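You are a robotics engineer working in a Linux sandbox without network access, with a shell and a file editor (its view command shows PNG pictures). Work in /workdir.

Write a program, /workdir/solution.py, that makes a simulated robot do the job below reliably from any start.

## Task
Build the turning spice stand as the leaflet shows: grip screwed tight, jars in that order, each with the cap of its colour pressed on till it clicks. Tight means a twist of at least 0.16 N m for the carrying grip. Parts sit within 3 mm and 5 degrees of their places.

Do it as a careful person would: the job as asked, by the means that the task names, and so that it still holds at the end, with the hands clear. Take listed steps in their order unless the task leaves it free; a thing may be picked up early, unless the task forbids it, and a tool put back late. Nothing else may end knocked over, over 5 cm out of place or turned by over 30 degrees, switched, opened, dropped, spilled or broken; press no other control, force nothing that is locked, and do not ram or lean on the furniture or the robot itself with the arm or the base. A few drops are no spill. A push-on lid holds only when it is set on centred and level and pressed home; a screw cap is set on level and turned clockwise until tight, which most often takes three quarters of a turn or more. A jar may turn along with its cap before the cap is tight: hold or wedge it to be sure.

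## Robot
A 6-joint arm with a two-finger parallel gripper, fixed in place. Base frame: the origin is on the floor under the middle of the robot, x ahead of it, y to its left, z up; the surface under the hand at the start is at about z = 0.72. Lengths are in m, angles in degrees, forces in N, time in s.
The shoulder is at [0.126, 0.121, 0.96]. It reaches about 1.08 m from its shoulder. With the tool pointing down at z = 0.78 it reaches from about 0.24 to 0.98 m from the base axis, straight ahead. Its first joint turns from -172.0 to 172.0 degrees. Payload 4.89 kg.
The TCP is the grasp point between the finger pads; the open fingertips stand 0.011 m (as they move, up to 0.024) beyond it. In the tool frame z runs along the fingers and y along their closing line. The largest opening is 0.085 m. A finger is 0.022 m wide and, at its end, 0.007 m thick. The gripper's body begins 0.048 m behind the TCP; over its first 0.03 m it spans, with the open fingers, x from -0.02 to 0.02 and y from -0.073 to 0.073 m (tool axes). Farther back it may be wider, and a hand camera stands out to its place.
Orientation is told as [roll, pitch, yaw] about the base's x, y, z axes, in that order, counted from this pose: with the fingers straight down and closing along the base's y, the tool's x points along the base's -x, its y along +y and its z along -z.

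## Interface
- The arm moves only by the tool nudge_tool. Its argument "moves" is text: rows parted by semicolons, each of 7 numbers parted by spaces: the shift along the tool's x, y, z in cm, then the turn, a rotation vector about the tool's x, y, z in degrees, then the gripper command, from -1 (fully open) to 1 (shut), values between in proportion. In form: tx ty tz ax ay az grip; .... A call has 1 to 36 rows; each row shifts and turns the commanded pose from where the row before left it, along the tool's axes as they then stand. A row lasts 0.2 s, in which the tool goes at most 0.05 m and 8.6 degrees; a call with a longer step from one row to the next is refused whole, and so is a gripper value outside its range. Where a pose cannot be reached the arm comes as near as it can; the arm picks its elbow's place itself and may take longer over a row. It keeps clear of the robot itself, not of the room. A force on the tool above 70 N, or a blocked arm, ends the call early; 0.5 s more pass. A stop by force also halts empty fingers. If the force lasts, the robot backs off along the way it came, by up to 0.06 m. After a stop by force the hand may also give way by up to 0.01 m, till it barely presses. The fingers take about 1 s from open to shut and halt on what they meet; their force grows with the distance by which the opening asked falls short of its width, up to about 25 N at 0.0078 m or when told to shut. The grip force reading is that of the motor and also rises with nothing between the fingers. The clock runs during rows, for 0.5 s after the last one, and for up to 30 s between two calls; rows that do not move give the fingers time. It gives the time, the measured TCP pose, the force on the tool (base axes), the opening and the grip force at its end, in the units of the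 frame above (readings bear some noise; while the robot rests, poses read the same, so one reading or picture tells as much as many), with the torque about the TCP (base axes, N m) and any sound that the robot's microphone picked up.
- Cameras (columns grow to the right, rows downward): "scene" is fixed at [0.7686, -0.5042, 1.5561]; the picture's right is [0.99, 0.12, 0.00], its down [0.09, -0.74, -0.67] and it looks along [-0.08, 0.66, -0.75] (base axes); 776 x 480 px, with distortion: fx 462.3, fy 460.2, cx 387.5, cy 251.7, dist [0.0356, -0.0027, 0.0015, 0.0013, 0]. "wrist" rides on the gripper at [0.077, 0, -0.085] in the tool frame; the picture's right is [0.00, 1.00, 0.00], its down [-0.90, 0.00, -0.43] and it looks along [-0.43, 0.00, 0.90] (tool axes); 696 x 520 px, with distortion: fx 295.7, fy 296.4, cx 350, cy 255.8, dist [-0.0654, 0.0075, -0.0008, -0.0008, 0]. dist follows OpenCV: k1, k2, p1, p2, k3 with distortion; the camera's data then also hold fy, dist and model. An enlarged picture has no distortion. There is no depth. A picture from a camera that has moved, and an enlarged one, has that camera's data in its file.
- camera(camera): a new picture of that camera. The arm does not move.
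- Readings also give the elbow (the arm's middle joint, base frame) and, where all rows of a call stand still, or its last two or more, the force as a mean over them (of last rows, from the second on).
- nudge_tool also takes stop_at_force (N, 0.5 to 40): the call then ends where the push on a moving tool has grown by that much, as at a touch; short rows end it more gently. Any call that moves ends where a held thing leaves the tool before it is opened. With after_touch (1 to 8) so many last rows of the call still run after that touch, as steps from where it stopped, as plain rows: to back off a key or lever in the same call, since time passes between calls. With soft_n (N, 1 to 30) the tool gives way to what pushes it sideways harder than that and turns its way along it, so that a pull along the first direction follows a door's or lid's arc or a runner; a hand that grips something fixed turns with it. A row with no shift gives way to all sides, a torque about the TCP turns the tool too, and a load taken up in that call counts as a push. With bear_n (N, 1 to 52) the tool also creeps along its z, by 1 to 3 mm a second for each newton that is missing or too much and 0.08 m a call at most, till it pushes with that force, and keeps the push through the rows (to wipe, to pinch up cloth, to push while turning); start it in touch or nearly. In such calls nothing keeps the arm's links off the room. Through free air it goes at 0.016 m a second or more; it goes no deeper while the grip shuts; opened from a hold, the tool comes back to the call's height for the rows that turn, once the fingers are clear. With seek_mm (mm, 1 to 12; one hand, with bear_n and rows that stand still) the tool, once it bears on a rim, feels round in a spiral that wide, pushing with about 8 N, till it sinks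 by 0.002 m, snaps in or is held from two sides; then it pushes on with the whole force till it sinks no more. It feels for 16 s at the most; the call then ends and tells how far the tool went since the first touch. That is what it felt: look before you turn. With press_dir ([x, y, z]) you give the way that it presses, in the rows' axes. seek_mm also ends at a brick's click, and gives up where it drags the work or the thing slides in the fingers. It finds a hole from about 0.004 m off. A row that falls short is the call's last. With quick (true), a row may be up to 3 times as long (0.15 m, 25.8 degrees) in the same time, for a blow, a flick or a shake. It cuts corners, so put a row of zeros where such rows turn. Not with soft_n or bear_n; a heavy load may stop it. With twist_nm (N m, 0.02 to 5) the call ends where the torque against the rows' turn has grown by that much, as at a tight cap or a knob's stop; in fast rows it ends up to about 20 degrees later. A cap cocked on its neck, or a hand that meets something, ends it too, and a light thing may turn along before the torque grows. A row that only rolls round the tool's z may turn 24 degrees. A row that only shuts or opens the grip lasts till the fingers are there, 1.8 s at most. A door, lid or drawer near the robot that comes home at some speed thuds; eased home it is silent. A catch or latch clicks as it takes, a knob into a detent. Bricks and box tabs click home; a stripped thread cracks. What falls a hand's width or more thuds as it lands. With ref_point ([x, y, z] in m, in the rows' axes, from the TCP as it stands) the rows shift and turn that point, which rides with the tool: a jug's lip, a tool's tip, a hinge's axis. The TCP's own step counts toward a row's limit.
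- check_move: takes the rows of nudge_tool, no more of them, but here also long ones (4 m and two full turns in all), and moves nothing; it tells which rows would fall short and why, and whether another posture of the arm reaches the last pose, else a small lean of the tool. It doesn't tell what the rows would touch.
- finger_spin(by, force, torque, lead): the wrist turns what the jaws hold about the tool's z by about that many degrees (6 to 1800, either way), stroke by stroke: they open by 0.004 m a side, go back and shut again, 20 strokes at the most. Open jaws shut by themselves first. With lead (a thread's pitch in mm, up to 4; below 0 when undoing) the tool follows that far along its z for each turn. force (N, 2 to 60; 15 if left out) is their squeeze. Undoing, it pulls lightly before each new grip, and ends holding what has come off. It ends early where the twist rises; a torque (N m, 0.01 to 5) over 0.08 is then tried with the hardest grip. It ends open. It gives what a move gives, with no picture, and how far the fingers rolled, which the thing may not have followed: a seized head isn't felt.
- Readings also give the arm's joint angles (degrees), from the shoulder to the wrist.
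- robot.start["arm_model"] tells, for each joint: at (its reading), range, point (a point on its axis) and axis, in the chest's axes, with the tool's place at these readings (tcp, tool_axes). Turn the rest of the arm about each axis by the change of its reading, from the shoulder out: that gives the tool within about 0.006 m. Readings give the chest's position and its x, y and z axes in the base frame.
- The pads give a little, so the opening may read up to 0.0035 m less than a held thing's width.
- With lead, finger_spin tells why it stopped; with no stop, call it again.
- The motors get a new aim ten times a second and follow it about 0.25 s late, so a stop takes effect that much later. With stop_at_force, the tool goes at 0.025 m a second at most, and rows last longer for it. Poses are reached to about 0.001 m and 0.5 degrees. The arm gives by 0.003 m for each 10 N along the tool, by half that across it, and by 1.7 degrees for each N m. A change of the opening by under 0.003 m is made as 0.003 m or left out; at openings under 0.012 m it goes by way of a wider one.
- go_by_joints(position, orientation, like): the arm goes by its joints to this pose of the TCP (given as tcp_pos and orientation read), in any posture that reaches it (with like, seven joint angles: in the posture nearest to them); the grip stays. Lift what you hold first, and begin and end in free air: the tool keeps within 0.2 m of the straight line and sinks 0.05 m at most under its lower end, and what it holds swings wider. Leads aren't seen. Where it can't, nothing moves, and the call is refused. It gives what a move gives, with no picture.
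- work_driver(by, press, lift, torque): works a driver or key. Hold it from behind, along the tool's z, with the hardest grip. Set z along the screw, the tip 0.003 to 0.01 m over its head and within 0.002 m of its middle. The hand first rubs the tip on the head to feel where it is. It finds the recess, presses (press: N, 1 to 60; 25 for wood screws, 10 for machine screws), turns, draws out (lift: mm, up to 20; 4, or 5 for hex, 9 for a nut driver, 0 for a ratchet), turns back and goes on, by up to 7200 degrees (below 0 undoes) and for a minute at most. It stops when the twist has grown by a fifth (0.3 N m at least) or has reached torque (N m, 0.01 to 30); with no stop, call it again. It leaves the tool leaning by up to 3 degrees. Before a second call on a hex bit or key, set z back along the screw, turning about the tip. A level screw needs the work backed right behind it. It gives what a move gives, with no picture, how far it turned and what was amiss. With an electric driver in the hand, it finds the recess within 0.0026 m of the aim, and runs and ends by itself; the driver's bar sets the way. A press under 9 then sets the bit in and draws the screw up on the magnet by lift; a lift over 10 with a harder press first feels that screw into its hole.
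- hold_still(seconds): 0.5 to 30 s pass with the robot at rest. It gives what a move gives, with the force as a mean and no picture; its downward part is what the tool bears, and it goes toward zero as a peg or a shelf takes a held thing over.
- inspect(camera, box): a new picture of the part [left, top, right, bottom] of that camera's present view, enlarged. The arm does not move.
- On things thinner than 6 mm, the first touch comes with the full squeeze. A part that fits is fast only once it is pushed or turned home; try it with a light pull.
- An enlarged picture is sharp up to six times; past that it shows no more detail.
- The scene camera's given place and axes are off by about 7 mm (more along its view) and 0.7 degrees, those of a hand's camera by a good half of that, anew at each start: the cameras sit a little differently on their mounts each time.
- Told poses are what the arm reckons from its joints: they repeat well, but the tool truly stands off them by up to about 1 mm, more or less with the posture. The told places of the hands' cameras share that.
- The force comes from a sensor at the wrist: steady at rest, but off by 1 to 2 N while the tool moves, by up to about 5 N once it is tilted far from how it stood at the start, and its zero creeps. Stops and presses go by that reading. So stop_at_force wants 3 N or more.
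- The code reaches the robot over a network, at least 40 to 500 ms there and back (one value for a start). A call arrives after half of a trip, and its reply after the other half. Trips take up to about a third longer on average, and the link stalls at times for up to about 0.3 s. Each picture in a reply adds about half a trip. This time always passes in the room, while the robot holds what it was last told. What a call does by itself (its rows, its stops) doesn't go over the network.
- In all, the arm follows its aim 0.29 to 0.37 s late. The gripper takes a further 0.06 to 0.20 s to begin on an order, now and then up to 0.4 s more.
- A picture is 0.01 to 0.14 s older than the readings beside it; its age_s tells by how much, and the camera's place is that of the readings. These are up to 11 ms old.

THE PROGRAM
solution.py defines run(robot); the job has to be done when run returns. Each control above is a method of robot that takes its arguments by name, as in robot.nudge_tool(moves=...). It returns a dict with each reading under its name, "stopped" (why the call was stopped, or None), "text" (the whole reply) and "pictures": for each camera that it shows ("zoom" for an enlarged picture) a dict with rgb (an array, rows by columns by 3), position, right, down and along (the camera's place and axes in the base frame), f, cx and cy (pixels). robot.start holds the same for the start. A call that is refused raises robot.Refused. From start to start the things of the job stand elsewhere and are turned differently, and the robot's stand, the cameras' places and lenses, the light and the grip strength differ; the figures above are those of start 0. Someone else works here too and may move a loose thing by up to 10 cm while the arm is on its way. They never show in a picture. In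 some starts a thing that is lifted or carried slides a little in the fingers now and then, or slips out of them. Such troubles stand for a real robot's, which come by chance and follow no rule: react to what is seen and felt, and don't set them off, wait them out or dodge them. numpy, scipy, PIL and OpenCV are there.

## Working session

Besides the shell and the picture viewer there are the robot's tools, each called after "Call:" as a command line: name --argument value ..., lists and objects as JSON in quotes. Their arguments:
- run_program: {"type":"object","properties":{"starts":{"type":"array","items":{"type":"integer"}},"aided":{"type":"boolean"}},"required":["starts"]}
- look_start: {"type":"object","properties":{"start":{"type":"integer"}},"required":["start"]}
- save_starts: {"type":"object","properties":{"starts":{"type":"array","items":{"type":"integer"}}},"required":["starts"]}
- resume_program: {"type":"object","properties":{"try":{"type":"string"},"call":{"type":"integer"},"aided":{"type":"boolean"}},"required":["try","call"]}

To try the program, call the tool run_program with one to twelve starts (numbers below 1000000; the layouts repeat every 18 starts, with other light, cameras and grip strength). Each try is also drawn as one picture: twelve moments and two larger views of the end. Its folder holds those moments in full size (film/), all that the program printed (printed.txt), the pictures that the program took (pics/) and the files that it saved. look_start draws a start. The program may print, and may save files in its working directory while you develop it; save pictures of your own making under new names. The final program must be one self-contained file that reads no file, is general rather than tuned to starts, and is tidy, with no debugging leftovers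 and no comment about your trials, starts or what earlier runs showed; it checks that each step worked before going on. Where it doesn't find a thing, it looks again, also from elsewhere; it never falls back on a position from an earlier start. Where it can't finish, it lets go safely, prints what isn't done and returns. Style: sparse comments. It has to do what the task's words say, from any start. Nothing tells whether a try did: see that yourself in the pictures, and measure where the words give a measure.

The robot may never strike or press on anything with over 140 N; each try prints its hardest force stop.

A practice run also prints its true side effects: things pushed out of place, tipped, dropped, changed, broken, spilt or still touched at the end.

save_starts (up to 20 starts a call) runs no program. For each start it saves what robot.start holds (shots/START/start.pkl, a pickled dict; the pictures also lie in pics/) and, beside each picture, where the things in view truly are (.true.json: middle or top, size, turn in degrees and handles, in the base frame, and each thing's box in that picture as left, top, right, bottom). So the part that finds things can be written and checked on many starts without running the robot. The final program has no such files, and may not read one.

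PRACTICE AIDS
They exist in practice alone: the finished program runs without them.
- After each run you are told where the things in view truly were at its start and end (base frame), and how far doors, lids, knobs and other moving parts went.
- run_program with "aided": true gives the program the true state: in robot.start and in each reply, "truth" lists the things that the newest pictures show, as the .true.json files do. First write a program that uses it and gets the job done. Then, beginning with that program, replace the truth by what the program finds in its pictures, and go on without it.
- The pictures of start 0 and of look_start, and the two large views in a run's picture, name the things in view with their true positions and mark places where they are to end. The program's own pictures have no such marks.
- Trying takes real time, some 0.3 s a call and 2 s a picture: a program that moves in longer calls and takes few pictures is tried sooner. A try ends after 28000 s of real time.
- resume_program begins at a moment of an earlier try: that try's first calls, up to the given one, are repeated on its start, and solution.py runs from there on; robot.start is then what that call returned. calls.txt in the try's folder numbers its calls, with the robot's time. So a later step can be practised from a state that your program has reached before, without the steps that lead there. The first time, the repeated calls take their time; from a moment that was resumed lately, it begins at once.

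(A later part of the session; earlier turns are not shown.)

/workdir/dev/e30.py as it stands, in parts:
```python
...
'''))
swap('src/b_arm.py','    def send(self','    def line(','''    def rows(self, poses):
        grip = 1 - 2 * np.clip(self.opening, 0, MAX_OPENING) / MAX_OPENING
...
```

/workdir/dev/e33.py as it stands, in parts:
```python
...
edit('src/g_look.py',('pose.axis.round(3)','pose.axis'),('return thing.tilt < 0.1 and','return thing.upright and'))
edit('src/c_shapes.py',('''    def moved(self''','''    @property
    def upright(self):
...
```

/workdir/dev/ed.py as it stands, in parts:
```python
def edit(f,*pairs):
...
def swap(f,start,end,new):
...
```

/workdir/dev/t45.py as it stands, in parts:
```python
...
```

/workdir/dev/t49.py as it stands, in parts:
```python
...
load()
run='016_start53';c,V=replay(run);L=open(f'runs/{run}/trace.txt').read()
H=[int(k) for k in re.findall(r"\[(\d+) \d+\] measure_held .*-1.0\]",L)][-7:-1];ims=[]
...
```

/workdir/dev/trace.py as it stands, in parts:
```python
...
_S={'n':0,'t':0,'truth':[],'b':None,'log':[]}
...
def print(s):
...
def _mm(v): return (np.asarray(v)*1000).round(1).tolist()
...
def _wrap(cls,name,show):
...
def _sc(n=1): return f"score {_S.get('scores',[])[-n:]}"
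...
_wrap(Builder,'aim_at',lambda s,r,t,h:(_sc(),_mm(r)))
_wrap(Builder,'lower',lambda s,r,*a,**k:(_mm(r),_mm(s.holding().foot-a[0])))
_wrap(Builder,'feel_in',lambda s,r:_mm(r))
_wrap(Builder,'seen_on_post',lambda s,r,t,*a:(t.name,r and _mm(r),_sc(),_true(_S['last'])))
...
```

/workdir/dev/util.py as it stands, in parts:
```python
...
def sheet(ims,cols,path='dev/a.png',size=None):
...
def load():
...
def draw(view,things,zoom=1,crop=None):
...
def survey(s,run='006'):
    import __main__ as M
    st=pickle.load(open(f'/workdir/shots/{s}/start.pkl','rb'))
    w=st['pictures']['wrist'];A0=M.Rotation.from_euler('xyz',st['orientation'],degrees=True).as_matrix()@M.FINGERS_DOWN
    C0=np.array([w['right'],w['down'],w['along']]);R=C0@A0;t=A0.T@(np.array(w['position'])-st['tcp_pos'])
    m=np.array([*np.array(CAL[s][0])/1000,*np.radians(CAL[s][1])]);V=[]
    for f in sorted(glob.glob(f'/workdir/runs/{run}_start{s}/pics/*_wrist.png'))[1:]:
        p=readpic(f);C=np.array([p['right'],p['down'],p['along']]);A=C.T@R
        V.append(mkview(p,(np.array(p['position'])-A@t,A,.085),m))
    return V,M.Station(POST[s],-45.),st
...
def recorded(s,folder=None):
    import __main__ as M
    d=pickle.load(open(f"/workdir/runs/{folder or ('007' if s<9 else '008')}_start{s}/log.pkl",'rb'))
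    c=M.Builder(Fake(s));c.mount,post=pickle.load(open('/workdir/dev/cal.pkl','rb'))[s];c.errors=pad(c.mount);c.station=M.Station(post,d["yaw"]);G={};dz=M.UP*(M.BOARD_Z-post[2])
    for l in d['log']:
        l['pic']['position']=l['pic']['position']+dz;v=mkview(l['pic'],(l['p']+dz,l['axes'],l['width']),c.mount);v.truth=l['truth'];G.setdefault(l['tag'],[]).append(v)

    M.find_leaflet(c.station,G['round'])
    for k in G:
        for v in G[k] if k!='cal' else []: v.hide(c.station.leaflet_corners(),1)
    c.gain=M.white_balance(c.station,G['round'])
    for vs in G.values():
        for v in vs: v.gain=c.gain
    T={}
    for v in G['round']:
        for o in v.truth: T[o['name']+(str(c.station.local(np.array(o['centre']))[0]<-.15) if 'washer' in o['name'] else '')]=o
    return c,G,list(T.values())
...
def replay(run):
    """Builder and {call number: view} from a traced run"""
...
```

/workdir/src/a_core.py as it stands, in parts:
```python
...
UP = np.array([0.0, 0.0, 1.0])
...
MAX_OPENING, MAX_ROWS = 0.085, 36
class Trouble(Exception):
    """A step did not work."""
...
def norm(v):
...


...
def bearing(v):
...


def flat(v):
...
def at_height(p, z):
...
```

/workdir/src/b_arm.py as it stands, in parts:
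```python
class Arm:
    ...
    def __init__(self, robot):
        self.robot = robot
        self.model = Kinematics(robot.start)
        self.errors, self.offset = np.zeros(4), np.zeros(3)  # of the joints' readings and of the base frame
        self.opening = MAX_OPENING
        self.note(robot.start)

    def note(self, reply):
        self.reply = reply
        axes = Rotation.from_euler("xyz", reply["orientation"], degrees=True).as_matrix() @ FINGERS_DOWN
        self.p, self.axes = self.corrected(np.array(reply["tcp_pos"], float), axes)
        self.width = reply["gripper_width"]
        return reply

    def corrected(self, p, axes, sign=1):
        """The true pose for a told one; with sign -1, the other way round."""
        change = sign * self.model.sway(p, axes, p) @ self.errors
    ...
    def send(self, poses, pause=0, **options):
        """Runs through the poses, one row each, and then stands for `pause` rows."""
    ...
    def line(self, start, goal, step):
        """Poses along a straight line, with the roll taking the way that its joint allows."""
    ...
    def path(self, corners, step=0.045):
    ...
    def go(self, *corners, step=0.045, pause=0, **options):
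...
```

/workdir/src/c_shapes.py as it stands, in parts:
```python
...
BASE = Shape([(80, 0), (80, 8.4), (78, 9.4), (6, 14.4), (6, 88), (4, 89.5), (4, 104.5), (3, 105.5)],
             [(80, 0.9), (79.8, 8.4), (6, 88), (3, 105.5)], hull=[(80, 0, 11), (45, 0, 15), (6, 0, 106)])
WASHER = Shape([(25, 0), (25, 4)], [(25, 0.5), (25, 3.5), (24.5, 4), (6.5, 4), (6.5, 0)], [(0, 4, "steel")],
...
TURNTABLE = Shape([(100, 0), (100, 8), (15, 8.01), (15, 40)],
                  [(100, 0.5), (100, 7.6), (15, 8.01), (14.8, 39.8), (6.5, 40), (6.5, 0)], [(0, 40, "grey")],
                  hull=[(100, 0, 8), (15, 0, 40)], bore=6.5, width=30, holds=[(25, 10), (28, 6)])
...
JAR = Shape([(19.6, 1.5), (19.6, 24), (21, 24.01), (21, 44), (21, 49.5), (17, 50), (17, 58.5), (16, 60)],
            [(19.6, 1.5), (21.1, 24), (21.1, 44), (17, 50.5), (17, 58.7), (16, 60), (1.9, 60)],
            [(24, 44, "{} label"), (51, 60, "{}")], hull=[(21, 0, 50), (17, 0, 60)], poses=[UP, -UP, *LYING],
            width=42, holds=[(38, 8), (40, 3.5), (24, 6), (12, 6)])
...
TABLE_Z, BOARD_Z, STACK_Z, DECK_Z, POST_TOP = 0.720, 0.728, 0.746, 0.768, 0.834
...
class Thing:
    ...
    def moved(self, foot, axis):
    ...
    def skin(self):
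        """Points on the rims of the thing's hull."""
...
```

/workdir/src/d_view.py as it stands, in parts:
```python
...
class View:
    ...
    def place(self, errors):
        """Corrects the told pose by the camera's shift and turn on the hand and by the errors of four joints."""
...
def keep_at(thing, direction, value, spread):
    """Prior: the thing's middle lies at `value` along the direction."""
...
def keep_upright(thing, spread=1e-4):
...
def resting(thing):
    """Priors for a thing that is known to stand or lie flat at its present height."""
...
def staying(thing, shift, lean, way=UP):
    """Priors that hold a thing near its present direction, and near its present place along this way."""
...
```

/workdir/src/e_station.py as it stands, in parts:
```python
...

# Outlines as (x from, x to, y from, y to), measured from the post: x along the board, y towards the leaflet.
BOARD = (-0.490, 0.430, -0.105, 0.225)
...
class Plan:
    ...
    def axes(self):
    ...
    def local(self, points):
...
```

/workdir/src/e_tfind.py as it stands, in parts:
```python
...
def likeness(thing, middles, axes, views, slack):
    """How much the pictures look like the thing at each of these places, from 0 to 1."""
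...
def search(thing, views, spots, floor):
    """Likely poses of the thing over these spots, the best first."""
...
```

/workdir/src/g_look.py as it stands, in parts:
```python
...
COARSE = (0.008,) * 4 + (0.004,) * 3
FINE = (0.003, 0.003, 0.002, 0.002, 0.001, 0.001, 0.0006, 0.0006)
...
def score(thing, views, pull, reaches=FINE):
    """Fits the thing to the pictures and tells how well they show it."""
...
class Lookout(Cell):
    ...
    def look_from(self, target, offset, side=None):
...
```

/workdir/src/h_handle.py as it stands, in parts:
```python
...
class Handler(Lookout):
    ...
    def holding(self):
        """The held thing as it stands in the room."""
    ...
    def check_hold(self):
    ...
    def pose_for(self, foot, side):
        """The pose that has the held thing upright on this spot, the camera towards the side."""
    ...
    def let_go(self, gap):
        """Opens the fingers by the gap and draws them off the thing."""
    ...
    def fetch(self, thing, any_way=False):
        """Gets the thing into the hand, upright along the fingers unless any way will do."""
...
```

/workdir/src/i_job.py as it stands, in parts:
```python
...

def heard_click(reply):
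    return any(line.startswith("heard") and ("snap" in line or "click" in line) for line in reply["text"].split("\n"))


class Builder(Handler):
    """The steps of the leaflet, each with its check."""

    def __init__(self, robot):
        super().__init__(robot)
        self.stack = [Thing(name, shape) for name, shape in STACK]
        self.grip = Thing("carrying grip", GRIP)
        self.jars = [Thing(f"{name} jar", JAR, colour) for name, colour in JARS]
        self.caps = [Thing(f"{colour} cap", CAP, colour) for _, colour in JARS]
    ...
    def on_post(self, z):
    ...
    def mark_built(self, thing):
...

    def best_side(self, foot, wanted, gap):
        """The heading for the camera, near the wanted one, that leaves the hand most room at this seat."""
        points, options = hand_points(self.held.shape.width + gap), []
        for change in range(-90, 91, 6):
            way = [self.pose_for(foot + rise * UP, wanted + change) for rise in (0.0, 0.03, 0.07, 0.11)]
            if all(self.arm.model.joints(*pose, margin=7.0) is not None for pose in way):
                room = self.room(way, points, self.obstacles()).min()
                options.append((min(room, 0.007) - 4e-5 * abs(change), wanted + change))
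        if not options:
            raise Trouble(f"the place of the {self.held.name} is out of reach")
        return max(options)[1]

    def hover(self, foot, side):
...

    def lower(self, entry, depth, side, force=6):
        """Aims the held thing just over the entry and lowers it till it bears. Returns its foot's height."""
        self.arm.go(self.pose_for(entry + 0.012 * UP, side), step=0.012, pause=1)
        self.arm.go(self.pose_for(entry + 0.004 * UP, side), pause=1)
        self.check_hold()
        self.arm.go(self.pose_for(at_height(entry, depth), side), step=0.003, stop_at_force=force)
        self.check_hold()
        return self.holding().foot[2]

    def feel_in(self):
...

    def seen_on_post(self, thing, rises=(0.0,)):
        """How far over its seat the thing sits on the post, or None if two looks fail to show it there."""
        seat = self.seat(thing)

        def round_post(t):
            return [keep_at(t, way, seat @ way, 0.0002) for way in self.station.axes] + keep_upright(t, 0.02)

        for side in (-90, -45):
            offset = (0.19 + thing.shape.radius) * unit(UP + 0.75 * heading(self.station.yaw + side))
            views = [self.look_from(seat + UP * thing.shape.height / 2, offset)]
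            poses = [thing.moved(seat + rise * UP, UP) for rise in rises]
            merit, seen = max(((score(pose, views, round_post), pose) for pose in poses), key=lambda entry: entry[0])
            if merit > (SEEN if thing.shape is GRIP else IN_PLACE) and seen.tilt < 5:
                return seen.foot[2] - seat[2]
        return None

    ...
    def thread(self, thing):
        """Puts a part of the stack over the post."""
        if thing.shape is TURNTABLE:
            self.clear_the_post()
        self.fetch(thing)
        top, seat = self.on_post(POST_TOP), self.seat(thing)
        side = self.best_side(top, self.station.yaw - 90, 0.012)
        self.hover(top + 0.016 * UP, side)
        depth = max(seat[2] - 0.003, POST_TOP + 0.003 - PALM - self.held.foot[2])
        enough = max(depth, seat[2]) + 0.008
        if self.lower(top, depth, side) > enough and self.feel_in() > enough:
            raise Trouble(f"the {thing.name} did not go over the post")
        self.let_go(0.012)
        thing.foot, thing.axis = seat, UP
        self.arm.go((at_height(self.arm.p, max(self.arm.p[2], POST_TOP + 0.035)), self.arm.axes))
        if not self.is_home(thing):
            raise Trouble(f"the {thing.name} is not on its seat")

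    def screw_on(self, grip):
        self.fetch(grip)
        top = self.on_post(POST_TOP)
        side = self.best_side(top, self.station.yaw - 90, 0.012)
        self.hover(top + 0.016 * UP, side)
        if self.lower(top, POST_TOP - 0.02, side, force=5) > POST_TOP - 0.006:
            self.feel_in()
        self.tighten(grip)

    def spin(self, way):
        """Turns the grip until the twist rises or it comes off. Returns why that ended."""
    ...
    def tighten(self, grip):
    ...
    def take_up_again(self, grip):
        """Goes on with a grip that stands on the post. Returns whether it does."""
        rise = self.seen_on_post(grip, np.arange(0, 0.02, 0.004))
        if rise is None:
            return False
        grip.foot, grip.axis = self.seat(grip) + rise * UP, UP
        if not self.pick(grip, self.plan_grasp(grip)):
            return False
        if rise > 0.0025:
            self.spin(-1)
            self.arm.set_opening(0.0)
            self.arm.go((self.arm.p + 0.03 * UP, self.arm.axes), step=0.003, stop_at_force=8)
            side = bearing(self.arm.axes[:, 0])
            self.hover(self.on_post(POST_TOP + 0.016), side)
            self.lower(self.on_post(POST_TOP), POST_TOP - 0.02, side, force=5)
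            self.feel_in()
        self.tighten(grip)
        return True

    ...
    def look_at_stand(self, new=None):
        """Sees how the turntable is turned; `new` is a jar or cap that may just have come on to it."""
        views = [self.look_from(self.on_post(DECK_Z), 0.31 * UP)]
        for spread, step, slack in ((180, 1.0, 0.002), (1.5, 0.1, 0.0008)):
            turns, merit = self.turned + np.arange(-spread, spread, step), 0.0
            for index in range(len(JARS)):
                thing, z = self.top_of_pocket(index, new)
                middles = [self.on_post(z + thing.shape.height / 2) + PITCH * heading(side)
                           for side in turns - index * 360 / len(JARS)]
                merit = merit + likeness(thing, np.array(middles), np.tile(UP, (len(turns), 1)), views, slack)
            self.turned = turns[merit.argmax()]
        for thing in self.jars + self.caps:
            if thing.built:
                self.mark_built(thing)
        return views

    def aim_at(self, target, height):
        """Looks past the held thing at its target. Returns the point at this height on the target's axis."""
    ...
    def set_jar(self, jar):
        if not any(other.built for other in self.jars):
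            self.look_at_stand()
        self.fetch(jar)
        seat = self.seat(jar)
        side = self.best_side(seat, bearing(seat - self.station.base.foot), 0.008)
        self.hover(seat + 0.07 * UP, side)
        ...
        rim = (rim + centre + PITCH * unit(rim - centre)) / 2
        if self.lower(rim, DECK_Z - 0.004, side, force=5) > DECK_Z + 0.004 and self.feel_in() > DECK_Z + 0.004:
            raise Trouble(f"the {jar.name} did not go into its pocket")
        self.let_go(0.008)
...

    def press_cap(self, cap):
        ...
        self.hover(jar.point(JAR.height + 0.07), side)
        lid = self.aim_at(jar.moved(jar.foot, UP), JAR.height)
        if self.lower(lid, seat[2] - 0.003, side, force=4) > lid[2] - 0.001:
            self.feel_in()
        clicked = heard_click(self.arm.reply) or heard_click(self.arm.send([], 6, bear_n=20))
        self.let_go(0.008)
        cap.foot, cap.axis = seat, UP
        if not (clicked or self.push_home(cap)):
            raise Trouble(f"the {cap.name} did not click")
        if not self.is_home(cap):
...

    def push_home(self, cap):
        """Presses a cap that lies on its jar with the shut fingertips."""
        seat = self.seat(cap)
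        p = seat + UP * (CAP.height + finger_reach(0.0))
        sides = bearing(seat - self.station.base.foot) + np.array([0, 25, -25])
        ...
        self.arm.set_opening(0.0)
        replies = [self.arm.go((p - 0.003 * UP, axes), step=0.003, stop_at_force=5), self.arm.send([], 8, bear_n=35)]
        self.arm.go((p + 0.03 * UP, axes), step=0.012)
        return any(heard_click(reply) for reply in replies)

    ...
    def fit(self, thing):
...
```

```bash
cd /workdir && mkdir -p bak/src7 && cp src/*.py bak/src7/ && sed -n 60,173p src/e_station.py && grep -n "station.local\|base.foot" src/*.py
```

```text
        self.base = Thing("base", BASE, foot=self.origin)
        self.leaflet, self.doubt = Plan(self.origin, yaw), 0.1

    def floor(self, points):
        return np.where(outside(self.local(points), BOARD) < 0, BOARD_Z, TABLE_Z)

    def pegs(self):
        return [Thing("peg", PEG, foot=self.place(*xy, BOARD_Z)) for xy in PEGS]

    def leaflet_corners(self):
        return np.array([self.leaflet.place(x, y, z) for x in LEAFLET[:2]
                         for y, z in (card_at(TABLE_Z), card_at(LEAFLET_TOP), (LEAFLET[3], TABLE_Z))])

    def wall_distance(self, points):
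        """How far each point is from the walls and the leaflet."""
        xy, own, z = self.local(points), self.leaflet.local(points), points[..., 2]
        front = (card_at(z)[0] - own[..., 1]) / np.hypot(1, LEAFLET_LEAN)
        beside = np.maximum(LEAFLET[0] - own[..., 0], own[..., 0] - LEAFLET[1]) - self.doubt
        leaflet = corner_distance(corner_distance(front, beside), z - LEAFLET_TOP)
        return np.min([leaflet, xy[..., 0] - WALLS[0], WALLS[1] - xy[..., 1]], axis=0)

    def distance(self, points, things=(), upward=1):
        """How far each point is from the furniture and the given things; `upward` weighs the heights."""
        xy, z = self.local(points), points[..., 2]
        parts = [upward * (z - TABLE_Z), corner_distance(outside(xy, BOARD), upward * (z - BOARD_Z)),
                 self.wall_distance(points)]
        low, high = points.reshape(-1, 3).min(axis=0), points.reshape(-1, 3).max(axis=0)
        for thing in (self.base, *self.pegs(), *things):
            near = thing.shape.size + 0.07
            if (thing.middle > low - near).all() and (thing.middle < high + near).all():
                parts.append(distance_to(thing, points))
        return np.min(parts, axis=0)


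def from_above(view, image, centre, half, cell, z):
    """The image laid out on the level z round a centre, and where the view covers that."""
    steps = np.arange(-round(half / cell), round(half / cell) + 1) * cell
    x, y = np.meshgrid(centre[0] + steps, centre[1] + steps)
    points = np.stack([x, y, np.full_like(x, z)], axis=-1)
    pixels = view.project(points)
    return view.sample(image, pixels), view.shows(pixels), points


def find_station(view, centre, spread, yaws, cell):
    """Matches the pattern of wooden board, dark base and plain table."""
    image = cv2.GaussianBlur(view.image, (0, 0), 1.0)
    warmth = np.clip((image[..., 0] - image[..., 2]) / (image.sum(axis=2) + 60), 0, 0.3)
    half = 0.66
    seen, covered, points = from_above(view, warmth, centre, spread + half, cell, BOARD_Z)
    covered = covered.astype(np.float32)
    seen = seen * covered
    size = round(half / cell)
    grid = np.stack([*np.meshgrid(*[np.arange(-size, size + 1) * cell] * 2), np.zeros([2 * size + 1] * 2)], axis=-1)
    best = (-1.0, None)
    for yaw in yaws:
        xy = Plan(np.zeros(3), yaw).local(grid)
        radius = np.hypot(xy[..., 0], xy[..., 1])
        weight = (outside(xy, BOARD) < 0.09) * (xy[..., 1] < BOARD[3]) * np.where(radius < 0.11, 3.0, 1.0)
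        wood = (outside(xy, BOARD) < 0) * (radius > BASE.radius) * weight
        n, w, s, ss, sw = (cv2.matchTemplate(a, b.astype(np.float32), cv2.TM_CCORR) for a, b in (
            (covered, weight), (covered, wood), (seen, weight), (seen * seen, weight), (seen, wood)))
        n = np.maximum(n, 1)
        match = (sw - s * w / n) / np.sqrt(np.maximum((ss - s * s / n) * (w - w * w / n), 1e-3))
        match *= np.minimum(1, n / (0.35 * weight.sum()))
        row, column = np.unravel_index(match.argmax(), match.shape)
        if match[row, column] > best[0]:
            best = float(match[row, column]), Station(points[row + size, column + size], yaw)
    return best[1]


def fit_yaw(station, views):
    """Turns the station about its post until the board's outline lies on that of the pictures."""
    corners = np.array([(BOARD[i], BOARD[j]) for i, j in ((0, 3), (0, 2), (1, 2), (1, 3))])
    s = np.linspace(0.03, 0.97, 60)[:, None]
    for reach in (0.02, 0.012, 0.006, 0.004):
        moment = weight = 0.0
        for view, (a, b) in itertools.product(views, zip(corners, corners[1:])):
            points = np.array([station.place(*xy, BOARD_Z) for xy in a + s * (b - a)])
            points = points[view.shows(view.project(points))]
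            if len(points) > 5:
                along = np.tile(unit((b - a) @ station.axes), (len(points), 1))
                off, way, clear, seen = view.match_edges(points, along, reach)
                lever = np.cross(points - station.base.foot, way)[:, 2]
                trust = seen * clear / (1 + (off / (0.4 * reach)) ** 2)
                moment, weight = moment + (trust * lever * off).sum(), weight + (trust * lever ** 2).sum()
        station.yaw += np.degrees(moment / max(weight, 0.01))


def find_leaflet(station, views):
    """Places the leaflet by the side edges of its dark floor and the foot of its bright card."""

    def brightening(a, b, shifts, views):
        total = np.zeros(len(shifts))
        for view in views:
            pixels = view.project(np.linspace(a, b, 40) + shifts[:, None])
            level, seen = np.log(view.sample(view.image, pixels)[..., 2] + 5), view.shows(pixels)
            total[1:-1] += ((level[2:] - level[:-2]).clip(-0.15, 0.15) * seen[2:] * seen[:-2]).sum(axis=1)
        return total

    options = []
    for yaw in station.yaw + np.arange(-5, 5.1, 0.4):
        plan = Plan(station.origin, yaw)
        plan.origin = plan.origin + station.place(0, LEAFLET[2], 0) - plan.place(0, LEAFLET[2], 0)
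        shifts = np.outer(np.arange(-0.15, 0.15, 0.001), plan.axes[0])
        left, right = (sign * brightening(plan.place(x, 0.3, 0.7215), plan.place(x, 0.4, 0.7215), shifts,
                                          [view for view in views if sign * (plan.local(view.eye)[0] - x) > 0.06])
                       for x, sign in zip(LEAFLET, (-1, 1)))
        sides = np.sqrt(left.clip(0) * right.clip(0))
        plan.origin = plan.origin + shifts[sides.argmax()]
        shifts = np.outer(np.arange(-0.02, 0.03, 0.001), plan.axes[1])
        front = brightening(*(plan.place(x, LEAFLET[2], 0.7245) for x in LEAFLET[:2]), shifts, views)
        plan.origin = plan.origin + shifts[front.argmax()]
        options.append((sides.max() + front.max(), plan))
    station.leaflet, station.doubt = max(options, key=lambda option: option[0])[1], 0.0
src/e_station.py:142:                lever = np.cross(points - station.base.foot, way)[:, 2]
src/g_look.py:84:        self.station = find_station(views[0], self.station.base.foot, 0.07, [self.station.yaw], 0.005)
src/g_look.py:87:        if fit(base.moved(base.foot, UP), views, COARSE * 2 + FINE, keep_upright) < 0.3:
src/g_look.py:102:        if np.percentile([fit(base.moved(base.foot, UP), [view], [0.0005]) for view in views], 25) < 0.5:
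src/g_look.py:105:        self.arm.errors, self.arm.offset = errors[6:], UP * (BOARD_Z - base.foot[2])
src/g_look.py:107:        self.station = Station(base.foot, self.station.yaw)
src/g_look.py:138:        level, radius = self.station.floor(points), np.linalg.norm(self.station.local(points), axis=-1)
src/g_look.py:149:        spots = self.station.base.foot + np.column_stack([x.ravel(), y.ravel()]) @ self.station.axes
src/g_look.py:217:        edge = abs(outside(self.station.local(thing.foot), BOARD))
src/h_handle.py:184:        edge = np.abs(outside(self.station.local(spots), BOARD)) - shape.size
src/h_handle.py:187:        space = np.minimum(space, np.linalg.norm(self.station.local(spots), axis=1) - 0.125 - shape.size)
src/i_job.py:32:        return at_height(self.station.base.foot, z)
src/i_job.py:103:        offset = 0.22 * unit(UP + 0.3 * unit(flat(seat - self.station.base.foot)))
src/i_job.py:117:            near = np.linalg.norm(self.station.local(thing.skin()), axis=1).min() < TURNTABLE.radius + 0.012
src/i_job.py:220:        side = self.best_side(seat, bearing(seat - self.station.base.foot), 0.008)
src/i_job.py:234:        side = self.best_side(seat, bearing(seat - self.station.base.foot), 0.008)
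src/i_job.py:251:        sides = bearing(seat - self.station.base.foot) + np.array([0, 25, -25])
```

```bash
cd /workdir && cat > /tmp/e.py <<'E'
import sys;sys.path.insert(0,'/workdir/dev')
from ed import *
edit('src/e_station.py',('''    def pegs(self):''','''    def from_post(self, points):
        return np.linalg.norm((points - self.base.foot)[..., :2], axis=-1)

    def pegs(self):'''),
('np.cross(points - station.base.foot, way)','np.cross(points - station.origin, way)'),
('measured from the post: x along',"from the post's first place: x along"))
edit('src/g_look.py',('np.linalg.norm(self.station.local(points), axis=-1)','self.station.from_post(points)'),
('spots = self.station.base.foot + np','spots = self.station.origin + np'))
edit('src/h_handle.py',('np.linalg.norm(self.station.local(spots), axis=1) - 0.125','self.station.from_post(spots) - 0.125'))
edit('src/c_shapes.py',('''(6, 88), (3, 105.5)], hull=[(80, 0, 11), (45, 0, 15), (6, 0, 106)])''','''(6, 88), (3, 105.5)], [(0, 14, "black")],
             hull=[(80, 0, 11), (45, 0, 15), (6, 0, 106)])'''))
edit('src/b_arm.py',('''        self.opening = MAX_OPENING
        self.note''','''        self.opening, self.clicks = MAX_OPENING, 0
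        self.note'''),
('''        self.width = reply["gripper_width"]
''','''        self.width = reply["gripper_width"]
        heard = "".join(line for line in reply["text"].split("\\n") if line.startswith("heard"))
        self.clicks += "snap" in heard or "click" in heard
'''))
swap('src/i_job.py','def heard_click','class Builder','')
swap('src/i_job.py','    def lower(','    def seen_on_post(','''    def insert(self, entry, depth, enough, side, force):
        """Lowers the held thing through the entry towards the depth. Returns whether its foot got low enough.

        Where it bears too early it is first pressed, and then feels round ever wider."""
        def is_in():
            self.check_hold()
            return self.holding().foot[2] < enough

        self.arm.go(self.pose_for(entry + 0.012 * UP, side), step=0.012, pause=1)
        self.arm.go(self.pose_for(entry + 0.004 * UP, side), pause=1)
        self.check_hold()
        self.arm.go(self.pose_for(at_height(entry, depth), side), step=0.003, stop_at_force=force)
        for feeling in ({}, {"seek_mm": 2}, {"seek_mm": 4}):
            if not is_in():
                self.arm.send([], 3, bear_n=8, **feeling)
            if not is_in():
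                goal = self.arm.p + (depth - self.holding().foot[2]) * UP
                self.arm.go((goal, self.arm.axes), step=0.003, stop_at_force=force)
        return is_in()

    def find_post(self):
        """The base is loose: sees where it stands now, by its own rim or by that of the turntable on it."""
        views, base, turntable = [self.look_from(self.on_post(DECK_Z), 0.31 * UP)], self.station.base, self.stack[3]
        steps = np.arange(-0.12, 0.121, 0.004)
        shifts = np.array([(x, y, 0.0) for x in steps for y in steps])
        for thing in (base, turntable.moved(self.seat(turntable), UP)):
            merits = likeness(thing, thing.middle + shifts, np.tile(UP, (len(shifts), 1)), views, 0.003)
            seen = thing.moved(thing.foot + shifts[merits.argmax()], UP)
            if score(seen, views, resting(seen), COARSE + FINE) > 0.5:
                if norm(seen.foot - thing.foot) > 0.0012:
                    base.foot = at_height(seen.foot, BOARD_Z)
                break
        self.place_built()

''')
edit('src/i_job.py',
('''    def best_side(''','''    def place_built(self):
        for thing in self.things:
            if thing.built:
                self.mark_built(thing)

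    def best_side('''),
('''        for thing in self.jars + self.caps:
            if thing.built:
                self.mark_built(thing)
        return views''','''        self.place_built()
        return views'''),
('''fail to show it there."""
        seat''','''fail to show it there."""
        self.find_post()
        seat'''),
('near = np.linalg.norm(self.station.local(thing.skin()), axis=1).min() <','near = self.station.from_post(thing.skin()).min() <'),
('''        enough = max(depth, seat[2]) + 0.008
        if self.lower(top, depth, side) > enough and self.feel_in() > enough:
''','''        if not self.insert(top, depth, max(depth, seat[2]) + 0.008, side, force=6):
'''),
('''        self.fetch(grip)
        top = self.on_post(POST_TOP)
        side = self.best_side(top, self.station.yaw - 90, 0.012)
        self.hover(top + 0.016 * UP, side)
        if self.lower(top, POST_TOP - 0.02, side, force=5) > POST_TOP - 0.006:
            self.feel_in()
        self.tighten(grip)
''','''        self.fetch(grip)
        self.start_thread(self.best_side(self.on_post(POST_TOP), self.station.yaw - 90, 0.012))
        self.tighten(grip)

    def start_thread(self, side):
        self.hover(self.on_post(POST_TOP + 0.016), side)
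        if not self.insert(self.on_post(POST_TOP), POST_TOP - 0.02, POST_TOP - 0.006, side, force=5):
            raise Trouble("the grip did not go on to the post")
'''),
('''            side = bearing(self.arm.axes[:, 0])
            self.hover(self.on_post(POST_TOP + 0.016), side)
            self.lower(self.on_post(POST_TOP), POST_TOP - 0.02, side, force=5)
            self.feel_in()
''','''            self.start_thread(bearing(self.arm.axes[:, 0]))
'''),
('''        if self.lower(rim, DECK_Z - 0.004, side, force=5) > DECK_Z + 0.004 and self.feel_in() > DECK_Z + 0.004:
''','''        if not self.insert(rim, DECK_Z - 0.004, DECK_Z + 0.004, side, force=5):
'''),
('''        lid = self.aim_at(jar.moved(jar.foot, UP), JAR.height)
        if self.lower(lid, seat[2] - 0.003, side, force=4) > lid[2] - 0.001:
            self.feel_in()
        clicked = heard_click(self.arm.reply) or heard_click(self.arm.send([], 6, bear_n=20))
        self.let_go(0.008)
        cap.foot, cap.axis = seat, UP
        if not (clicked or self.push_home(cap)):
''','''        lid, clicks = self.aim_at(jar.moved(jar.foot, UP), JAR.height), self.arm.clicks
        self.insert(lid, seat[2] - 0.003, lid[2] - 0.001, side, force=4)
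        if self.arm.clicks == clicks:
            self.arm.send([], 6, bear_n=20)
        self.let_go(0.008)
        cap.foot, cap.axis = seat, UP
        if self.arm.clicks == clicks and not self.push_home(cap):
'''),
('''shut fingertips."""
        seat = self.seat(cap)
''','''shut fingertips. Returns whether it clicked."""
        seat, clicks = self.seat(cap), self.arm.clicks
'''),
('''        replies = [self.arm.go((p - 0.003 * UP, axes), step=0.003, stop_at_force=5), self.arm.send([], 8, bear_n=35)]
''','''        self.arm.go((p - 0.003 * UP, axes), step=0.003, stop_at_force=5)
        self.arm.send([], 8, bear_n=35)
'''),
('return any(heard_click(reply) for reply in replies)','return self.arm.clicks > clicks'))
edit('dev/trace.py',("_wrap(Builder,'lower',lambda s,r,*a,**k:(_mm(r),_mm(s.holding().foot-a[0])))\n_wrap(Builder,'feel_in',lambda s,r:_mm(r))","_wrap(Builder,'insert',lambda s,r,*a,**k:(r,_mm(s.holding().foot[2]),_mm(s.holding().foot-a[0])))\n_wrap(Builder,'find_post',lambda s,r:(_sc(2),_mm(_S['last'].foot-s.station.origin),_mm(s.station.base.foot-s.station.origin)))"))
E
python3 /tmp/e.py; bash dev/build.sh dev/trace.py
python3 - <<'E'
import glob,re,json,collections
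import numpy as np
D=collections.defaultdict(list)
for f in sorted(glob.glob('/workdir/runs/01[4-79]_start*/trace.txt')):
    name=''
    for l in open(f):
        m=re.search(r"pick \('([^']*)', True",l)
        if m: name=m.group(1).split()[-1]
        m=re.search(r"\] (lower|feel_in) \(?([\d.]+)",l)
        if m and name in('grip','cap'): D[name,m.group(1)].append(float(m.group(2)))
for k,v in D.items(): print(k,np.sort(v) if len(v)<50 else np.percentile(v,[0,5,25,50,75,95,98,100]))
E
```

```text
('grip', 'lower') [821.7 821.8 821.9 821.9 821.9 821.9 821.9 821.9 821.9 822.  822.  822.
 822.  822.  822.1 822.1 822.1 822.1 822.1 822.1 822.2 822.2 822.2 822.2
 822.3 822.3 822.3 822.3 822.3 822.3 822.4 822.4 822.4 822.6 822.8 831.8]
('cap', 'lower') [820.3  820.7  821.   821.1  821.4  825.4  826.53 827.4 ]
('cap', 'feel_in') [820.3 821.9 822.2 826.2]
('grip', 'feel_in') [821.9 822.2]
```

```bash
cd /workdir && cat > dev/t51.py <<'E'
import sys,re,time;sys.path.insert(0,'dev')
from util import *
load()
np.set_printoptions(linewidth=200,suppress=True)
_score=score;S=[]
def score(t,v,p,r=FINE):
    s=_score(t,v,p,r);S.append((round(s,2),((t.foot-c.station.origin)*1000).round(1)[:2].tolist()));return s
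rng=np.random.default_rng(0)
for run in sys.argv[1:]:
    c,V=replay(run);o=c.station.origin.copy()
    tops=[l['n'] for l in V.log if l['kind']=='camera' and l['n']>31 and norm(np.array(l['pic']['position'])-at_height(o,DECK_Z+.31))<.03]
    first=[l['n'] for l in V.log if l['kind']=='camera' and l['n']>15 and norm(np.array(l['pic']['position'])-c.station.place(0,.1,BOARD_Z+.33))<.05][:1]
    out=[]
    for n in first+tops[:1]+tops[3:4]+tops[-1:]:
        c.station.base.foot=o+flat(rng.uniform(-.07,.07,3));S.clear();c.look_from=lambda *a:V[n];t0=time.time()
        c.find_post();out.append(f'{n}: {S}')
    print(run,f'{time.time()-t0:.1f}s',' | '.join(out))
E
python3 dev/t51.py 019_start5{4,5,6,7,8,9} 019_start6{0,1,2} 017_start6{3,4,5,6,8,9}
```

```text
Traceback (most recent call last):
  File "/workdir/dev/t51.py", line 16, in <module>
    c.find_post();out.append(f'{n}: {S}')
    ~~~~~~~~~~~^^
  File "/workdir/src/i_job.py", line 90, in find_post
    merits = likeness(thing, thing.middle + shifts, np.tile(UP, (len(shifts), 1)), views, 0.003)
  File "/workdir/src/e_tfind.py", line 85, in likeness
    points, tangents, share, painted, coat = aspects(thing.shape)
                                             ~~~~~~~^^^^^^^^^^^^^
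  File "/workdir/src/e_tfind.py", line 78, in aspects
    crowd = np.exp(-np.linalg.norm(sight[some, None] - sight, axis=2) ** 2 / 0.002 ** 2).sum(axis=1)
                                   ~~~~~^^^^^^^^^^^^
IndexError: index 0 is out of bounds for axis 0 with size 0
```

```bash
cd /workdir && sed -i 's/\[(80, 0.9), (79.8, 8.4), (6, 88)/[(79, 0), (80, 0.9), (79.8, 8.4), (6, 88)/' src/c_shapes.py && python3 dev/t51.py 019_start5{4,5,6,7,8,9} 019_start6{0,1,2} 017_start6{3,4,5,6,8,9} | cut -c1-260; python3 dev/t45.py 018_start67 018_start53
```

```text
019_start54 0.2s 62: [(0.71, [-0.2, 0.1])] | 260: [(0.14, [7.1, -36.3]), (0.33, [-1.9, -0.5])] | 346: [(0.21, [31.3, -8.9]), (0.24, [-7.3, 0.7])] | 713: [(0.21, [53.9, 37.5]), (0.25, [-4.8, 6.0])]
019_start55 0.2s 63: [(0.8, [-0.2, -0.0])] | 206: [(0.2, [18.4, -28.8]), (0.34, [-0.6, -0.7])] | 313: [(0.27, [12.0, 30.7]), (0.32, [-6.3, -3.7])] | 562: [(0.2, [24.5, 58.0]), (0.25, [-0.8, -6.7])]
019_start56 0.2s 63: [(0.75, [0.3, -0.1])] | 229: [(0.24, [42.5, 29.6]), (0.34, [-1.9, -2.5])] | 304: [(0.23, [42.3, 28.7]), (0.33, [-7.7, -4.3])] | 708: [(0.18, [56.3, 0.1]), (0.36, [-28.2, -48.6])]
019_start57 0.2s 62: [(0.74, [0.2, -0.1])] | 218: [(0.18, [-4.5, -32.9]), (0.28, [-6.4, -1.7])] | 338: [(0.27, [1.1, -32.0]), (0.33, [-0.6, 1.6])] | 627: [(0.22, [55.4, 0.5]), (0.27, [1.4, 1.3])]
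019_start58 0.2s 64: [(0.78, [0.0, -0.5])] | 220: [(0.21, [27.1, -47.0]), (0.31, [-7.0, 1.0])] | 319: [(0.24, [33.5, 6.9]), (0.27, [-50.9, 48.1])] | 576: [(0.22, [34.4, 51.7]), (0.28, [-4.0, 4.4])]
019_start59 0.2s 63: [(0.77, [-0.1, -0.4])] | 368: [(0.17, [10.7, -40.2]), (0.37, [-0.8, -4.3])] | 476: [(0.19, [-2.8, 51.7]), (0.27, [-8.6, -6.4])] | 787: [(0.2, [53.0, -19.1]), (0.27, [-40.8, -37.7])]
019_start60 0.2s 63: [(0.76, [-0.4, -0.2])] | 241: [(0.22, [1.9, -33.1]), (0.35, [0.4, -0.8])] | 331: [(0.22, [11.9, 31.9]), (0.33, [-56.1, -17.9])] | 605: [(0.21, [24.7, 55.0]), (0.32, [-1.1, -0.9])]
019_start61 0.2s 63: [(0.76, [0.3, -0.5])] | 197: [(0.2, [19.1, -24.9]), (0.35, [0.6, -2.9])] | 269: [(0.24, [-6.1, -56.6]), (0.37, [-2.0, -1.6])] | 554: [(0.21, [59.5, 18.1]), (0.32, [-2.6, 2.3])]
019_start62 0.2s 63: [(0.81, [-0.6, -0.2])] | 274: [(0.18, [30.4, -15.0]), (0.32, [0.9, -1.3])] | 367: [(0.2, [-48.7, 11.1]), (0.34, [1.1, 0.4])] | 891: [(0.19, [-77.7, 83.0]), (0.29, [-4.6, -5.3])]
017_start63 0.2s 48: [(0.73, [0.5, -0.9])] | 205: [(0.19, [-9.2, -31.6]), (0.34, [-1.4, 0.3])] | 281: [(0.17, [-50.6, -2.8]), (0.28, [-5.1, -3.7])] | 607: [(0.18, [-99.8, 51.3]), (0.24, [6.1, -4.8])]
017_start64 0.2s 47: [(0.75, [-0.0, 0.1])] | 212: [(0.17, [24.0, -25.4]), (0.32, [1.5, 0.8])] | 332: [(0.17, [-36.3, -17.3]), (0.3, [-2.4, -7.8])] | 666: [(0.23, [-112.6, 28.3]), (0.22, [3.9, -5.9])]
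017_start65 0.2s 48: [(0.79, [-0.5, 0.6])] | 226: [(0.21, [14.2, -28.5]), (0.3, [-0.4, -1.9])] | 271: [(0.13, [28.9, 30.4]), (0.3, [-3.1, -1.1])] | 614: [(0.21, [20.8, -53.4]), (0.27, [-4.6, 2.7])]
017_start66 0.2s 48: [(0.79, [0.3, -0.1])] | 234: [(0.19, [12.7, -30.5]), (0.29, [-5.4, 1.6])] | 291: [(0.21, [50.4, 27.4]), (0.3, [-47.1, -41.0])] | 704: [(0.17, [107.3, -9.7]), (0.31, [-1.4, -1.8])]
017_start68 0.2s 48: [(0.71, [-0.2, -0.2])] | 261: [(0.19, [45.1, 31.0]), (0.31, [49.7, 42.6])] | 334: [(0.23, [-13.4, 29.4]), (0.29, [-30.7, -51.4])] | 666: [(0.2, [-8.9, -54.9]), (0.26, [-3.0, -7.2])]
017_start69 0.2s 48: [(0.75, [-0.3, 0.0])] | 204: [(0.21, [26.0, -17.7]), (0.32, [-14.7, -62.8])] | 311: [(0.24, [49.3, 9.6]), (0.32, [-57.3, 31.1])] | 722: [(0.23, [61.1, 19.5]), (0.28, [-6.4, 0.7])]
018_start67 [ 3.6  4.  -0.8 -4.1 -3.3 -5.7  3.9 -4.5  7.6 -9.3] [644.1 306.9 728.2] [0.92 0.85 0.93 0.8  0.83 0.76 0.83 0.83 0.96 0.82 0.76 0.92 0.86] 0.852 0.7
018_start53 [-2.2  2.1 -1.8 -9.7  2.8 -6.4  0.5 -1.4  1.1 -0.9] [539.4 269.1 729.1] [0.85 0.89 0.88 0.8  0.81 0.73 0.84 0.87 0.91 0.87 0.76 0.94 0.89] 0.849 0.7
```

```bash
cd /workdir && cat > dev/t52.py <<'E'
import sys,re,time;sys.path.insert(0,'dev')
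from util import *
load()
ims=[]
for run,n in (('019_start55',206),('019_start57',218)):
    c,V=replay(run);t=c.stack[3].moved(c.seat(c.stack[3]),UP);v=V[n]
    ims.append(draw(v,[t],crop=.125));print(t.foot,fit(t.moved(t.foot,UP),[v],FINE,resting(t)),fit(t,[v],COARSE+FINE,keep_upright),t.foot)
    print(re.findall(r".*seen_on_post \('turnt.*",open(f'runs/{run}/trace.txt').read()))
sheet(ims,2,size=(840,840))
E
python3 dev/t52.py
```

```text
[0.53832758 0.26899385 0.76      ] 0.3894800546350367 0.715085270499625 [0.53869516 0.26945716 0.73862708]
["[135 232] seen_on_post ('turntable', 0.7, 'score [0.65]', '')"]
[0.67876564 0.19774973 0.76      ] 0.4016640333850859 0.7292140649289836 [0.67943604 0.19737662 0.74003837]
["[134 202] seen_on_post ('turntable', 0.9, 'score [0.7]', '')"]
```

View /workdir/dev/a.png

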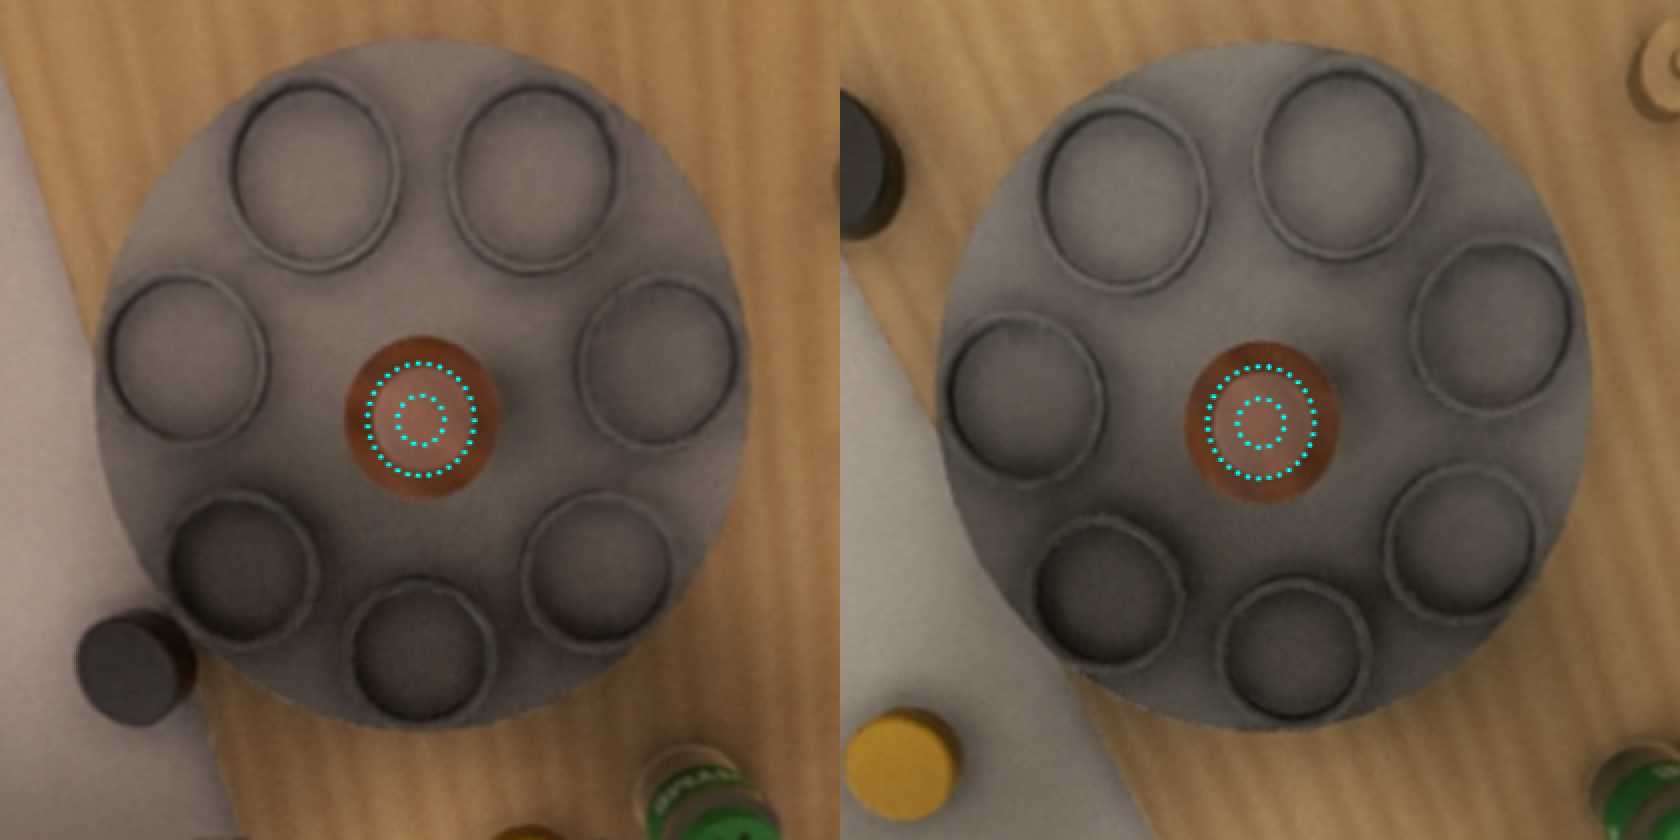

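```bash
cd /workdir && sed -i 's/\[(100, 0.5), (100, 7.6), (15, 8.01)/[(100, 0.5), (99.9, 8.01), (15, 8.01)/' src/c_shapes.py && python3 dev/t51.py 019_start5{4,5,6,7,8,9} 019_start6{0,1,2} 017_start6{3,4} | cut -c1-260; cat > dev/t53.py <<'E'
import sys,re,time;sys.path.insert(0,'dev')
from util import *
load()
for run in sys.argv[1:]:
    c,V=replay(run);L=open(f'runs/{run}/trace.txt').read();out=[]
    m=re.search(r"\[(\d+) \d+\] seen_on_post \('turntable', ([-\d.]+), 'score \[([\d.]+)",L);v=V[int(m.group(1))]
    t=c.stack[3].moved(c.seat(c.stack[3]),UP);seat=t.foot.copy()
    s=score(t,[v],lambda t:[keep_at(t, way, seat @ way, 0.0002) for way in c.station.axes] + keep_upright(t, 0.02));out.append(f'seat {m.group(2)} {m.group(3)} -> {(t.foot[2]-seat[2])*1000:.1f} {s:.2f}')
    m=re.search(r"pick \('turntable', True, 'score \[([\d.]+).*\n\[(\d+) \d+\] measure_held \('score \[([\d.]+), ([\d.]+)",L);v=V[int(m.group(2))]
    nm,f,a=v.held;p,ax,_=v.hand;t=c.stack[3].moved(p+ax@f,ax@a);mid=t.middle
    s=score(t,[v],staying(t,.00005,.0005,ax[:,2]));out.append(f'held {m.group(3)} {m.group(4)} -> {s:.2f} {(ax.T@(t.middle-p)*1000).round(1)}')
    print(run,*out)
E
python3 dev/t53.py 019_start5{4,5,6,7,8} 019_start6{0,1,2}
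```

```text
019_start54 0.2s 62: [(0.71, [-0.2, 0.1])] | 260: [(0.14, [7.1, -36.3]), (0.48, [-0.5, 0.8])] | 346: [(0.21, [31.3, -8.9]), (0.4, [-0.6, 0.6])] | 713: [(0.21, [53.9, 37.5]), (0.14, [63.5, -55.0])]
019_start55 0.2s 63: [(0.8, [-0.2, -0.0])] | 206: [(0.2, [18.4, -28.8]), (0.48, [-0.7, 0.7])] | 313: [(0.27, [12.0, 30.7]), (0.4, [-0.9, 1.1])] | 562: [(0.2, [24.5, 58.0]), (0.2, [42.3, 38.9])]
019_start56 0.2s 63: [(0.75, [0.3, -0.1])] | 229: [(0.24, [42.5, 29.6]), (0.46, [-0.9, -0.4])] | 304: [(0.23, [42.3, 28.7]), (0.47, [-1.2, -0.8])] | 708: [(0.18, [56.3, 0.1]), (0.21, [-76.3, -8.6])]
019_start57 0.2s 62: [(0.74, [0.2, -0.1])] | 218: [(0.18, [-4.5, -32.9]), (0.5, [-0.4, 0.7])] | 338: [(0.27, [1.1, -32.0]), (0.4, [1.2, -0.1])] | 627: [(0.22, [55.4, 0.5]), (0.18, [-26.9, -51.9])]
019_start58 0.2s 64: [(0.78, [0.0, -0.5])] | 220: [(0.21, [27.1, -47.0]), (0.49, [-0.9, 0.3])] | 319: [(0.24, [33.5, 6.9]), (0.32, [1.1, -0.9])] | 576: [(0.22, [34.4, 51.7]), (0.23, [52.2, -18.8])]
019_start59 0.2s 63: [(0.77, [-0.1, -0.4])] | 368: [(0.17, [10.7, -40.2]), (0.46, [-0.8, -3.7])] | 476: [(0.19, [-2.8, 51.7]), (0.41, [-1.2, -3.9])] | 787: [(0.2, [53.0, -19.1]), (0.13, [-83.4, 6.9])]
019_start60 0.2s 63: [(0.76, [-0.4, -0.2])] | 241: [(0.22, [1.9, -33.1]), (0.53, [-0.8, -0.8])] | 331: [(0.22, [11.9, 31.9]), (0.45, [-0.3, 0.3])] | 605: [(0.21, [24.7, 55.0]), (0.26, [-1.1, -0.5])]
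019_start61 0.2s 63: [(0.76, [0.3, -0.5])] | 197: [(0.2, [19.1, -24.9]), (0.46, [0.5, -0.1])] | 269: [(0.24, [-6.1, -56.6]), (0.39, [0.1, -0.4])] | 554: [(0.21, [59.5, 18.1]), (0.24, [59.7, -8.8])]
019_start62 0.2s 63: [(0.81, [-0.6, -0.2])] | 274: [(0.18, [30.4, -15.0]), (0.48, [-0.7, 0.7])] | 367: [(0.2, [-48.7, 11.1]), (0.45, [-0.3, -0.5])] | 891: [(0.19, [-77.7, 83.0]), (0.23, [-19.5, 57.3])]
017_start63 0.2s 48: [(0.73, [0.5, -0.9])] | 205: [(0.19, [-9.2, -31.6]), (0.48, [-0.9, 0.3])] | 281: [(0.17, [-50.6, -2.8]), (0.39, [-0.9, 0.0])] | 607: [(0.18, [-99.8, 51.3]), (0.19, [-48.7, 52.3])]
017_start64 0.2s 47: [(0.75, [-0.0, 0.1])] | 212: [(0.17, [24.0, -25.4]), (0.48, [1.0, 1.0])] | 332: [(0.17, [-36.3, -17.3]), (0.42, [-0.7, -0.3])] | 666: [(0.23, [-112.6, 28.3]), (0.21, [-53.7, 52.4])]
019_start54 seat 0.1 0.67 -> 0.3 0.65 held 0.7 0.69 -> 0.53 [ 1.  -0.9 18.1]
019_start55 seat 0.7 0.65 -> 0.7 0.64 held 0.66 0.75 -> 0.54 [ 0.2  0.  19. ]
019_start56 seat -0.1 0.63 -> 1.0 0.58 held 0.73 0.74 -> 0.41 [-0.2  0.1 18.6]
019_start57 seat 0.9 0.7 -> 1.0 0.69 held 0.69 0.71 -> 0.52 [ 0.3 -0.1 19.1]
019_start58 seat 0.1 0.67 -> 0.4 0.63 held 0.73 0.77 -> 0.54 [-0.2  0.7 19.2]
019_start60 seat -1.0 0.58 -> 0.7 0.56 held 0.75 0.77 -> 0.68 [-0.4 -1.  18.5]
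019_start61 seat 0.1 0.68 -> 0.2 0.67 held 0.74 0.77 -> 0.47 [-0.4  0.1 18.9]
019_start62 seat 1.1 0.75 -> 1.2 0.72 held 0.59 0.67 -> 0.59 [ 1.  -0.  18.4]
```

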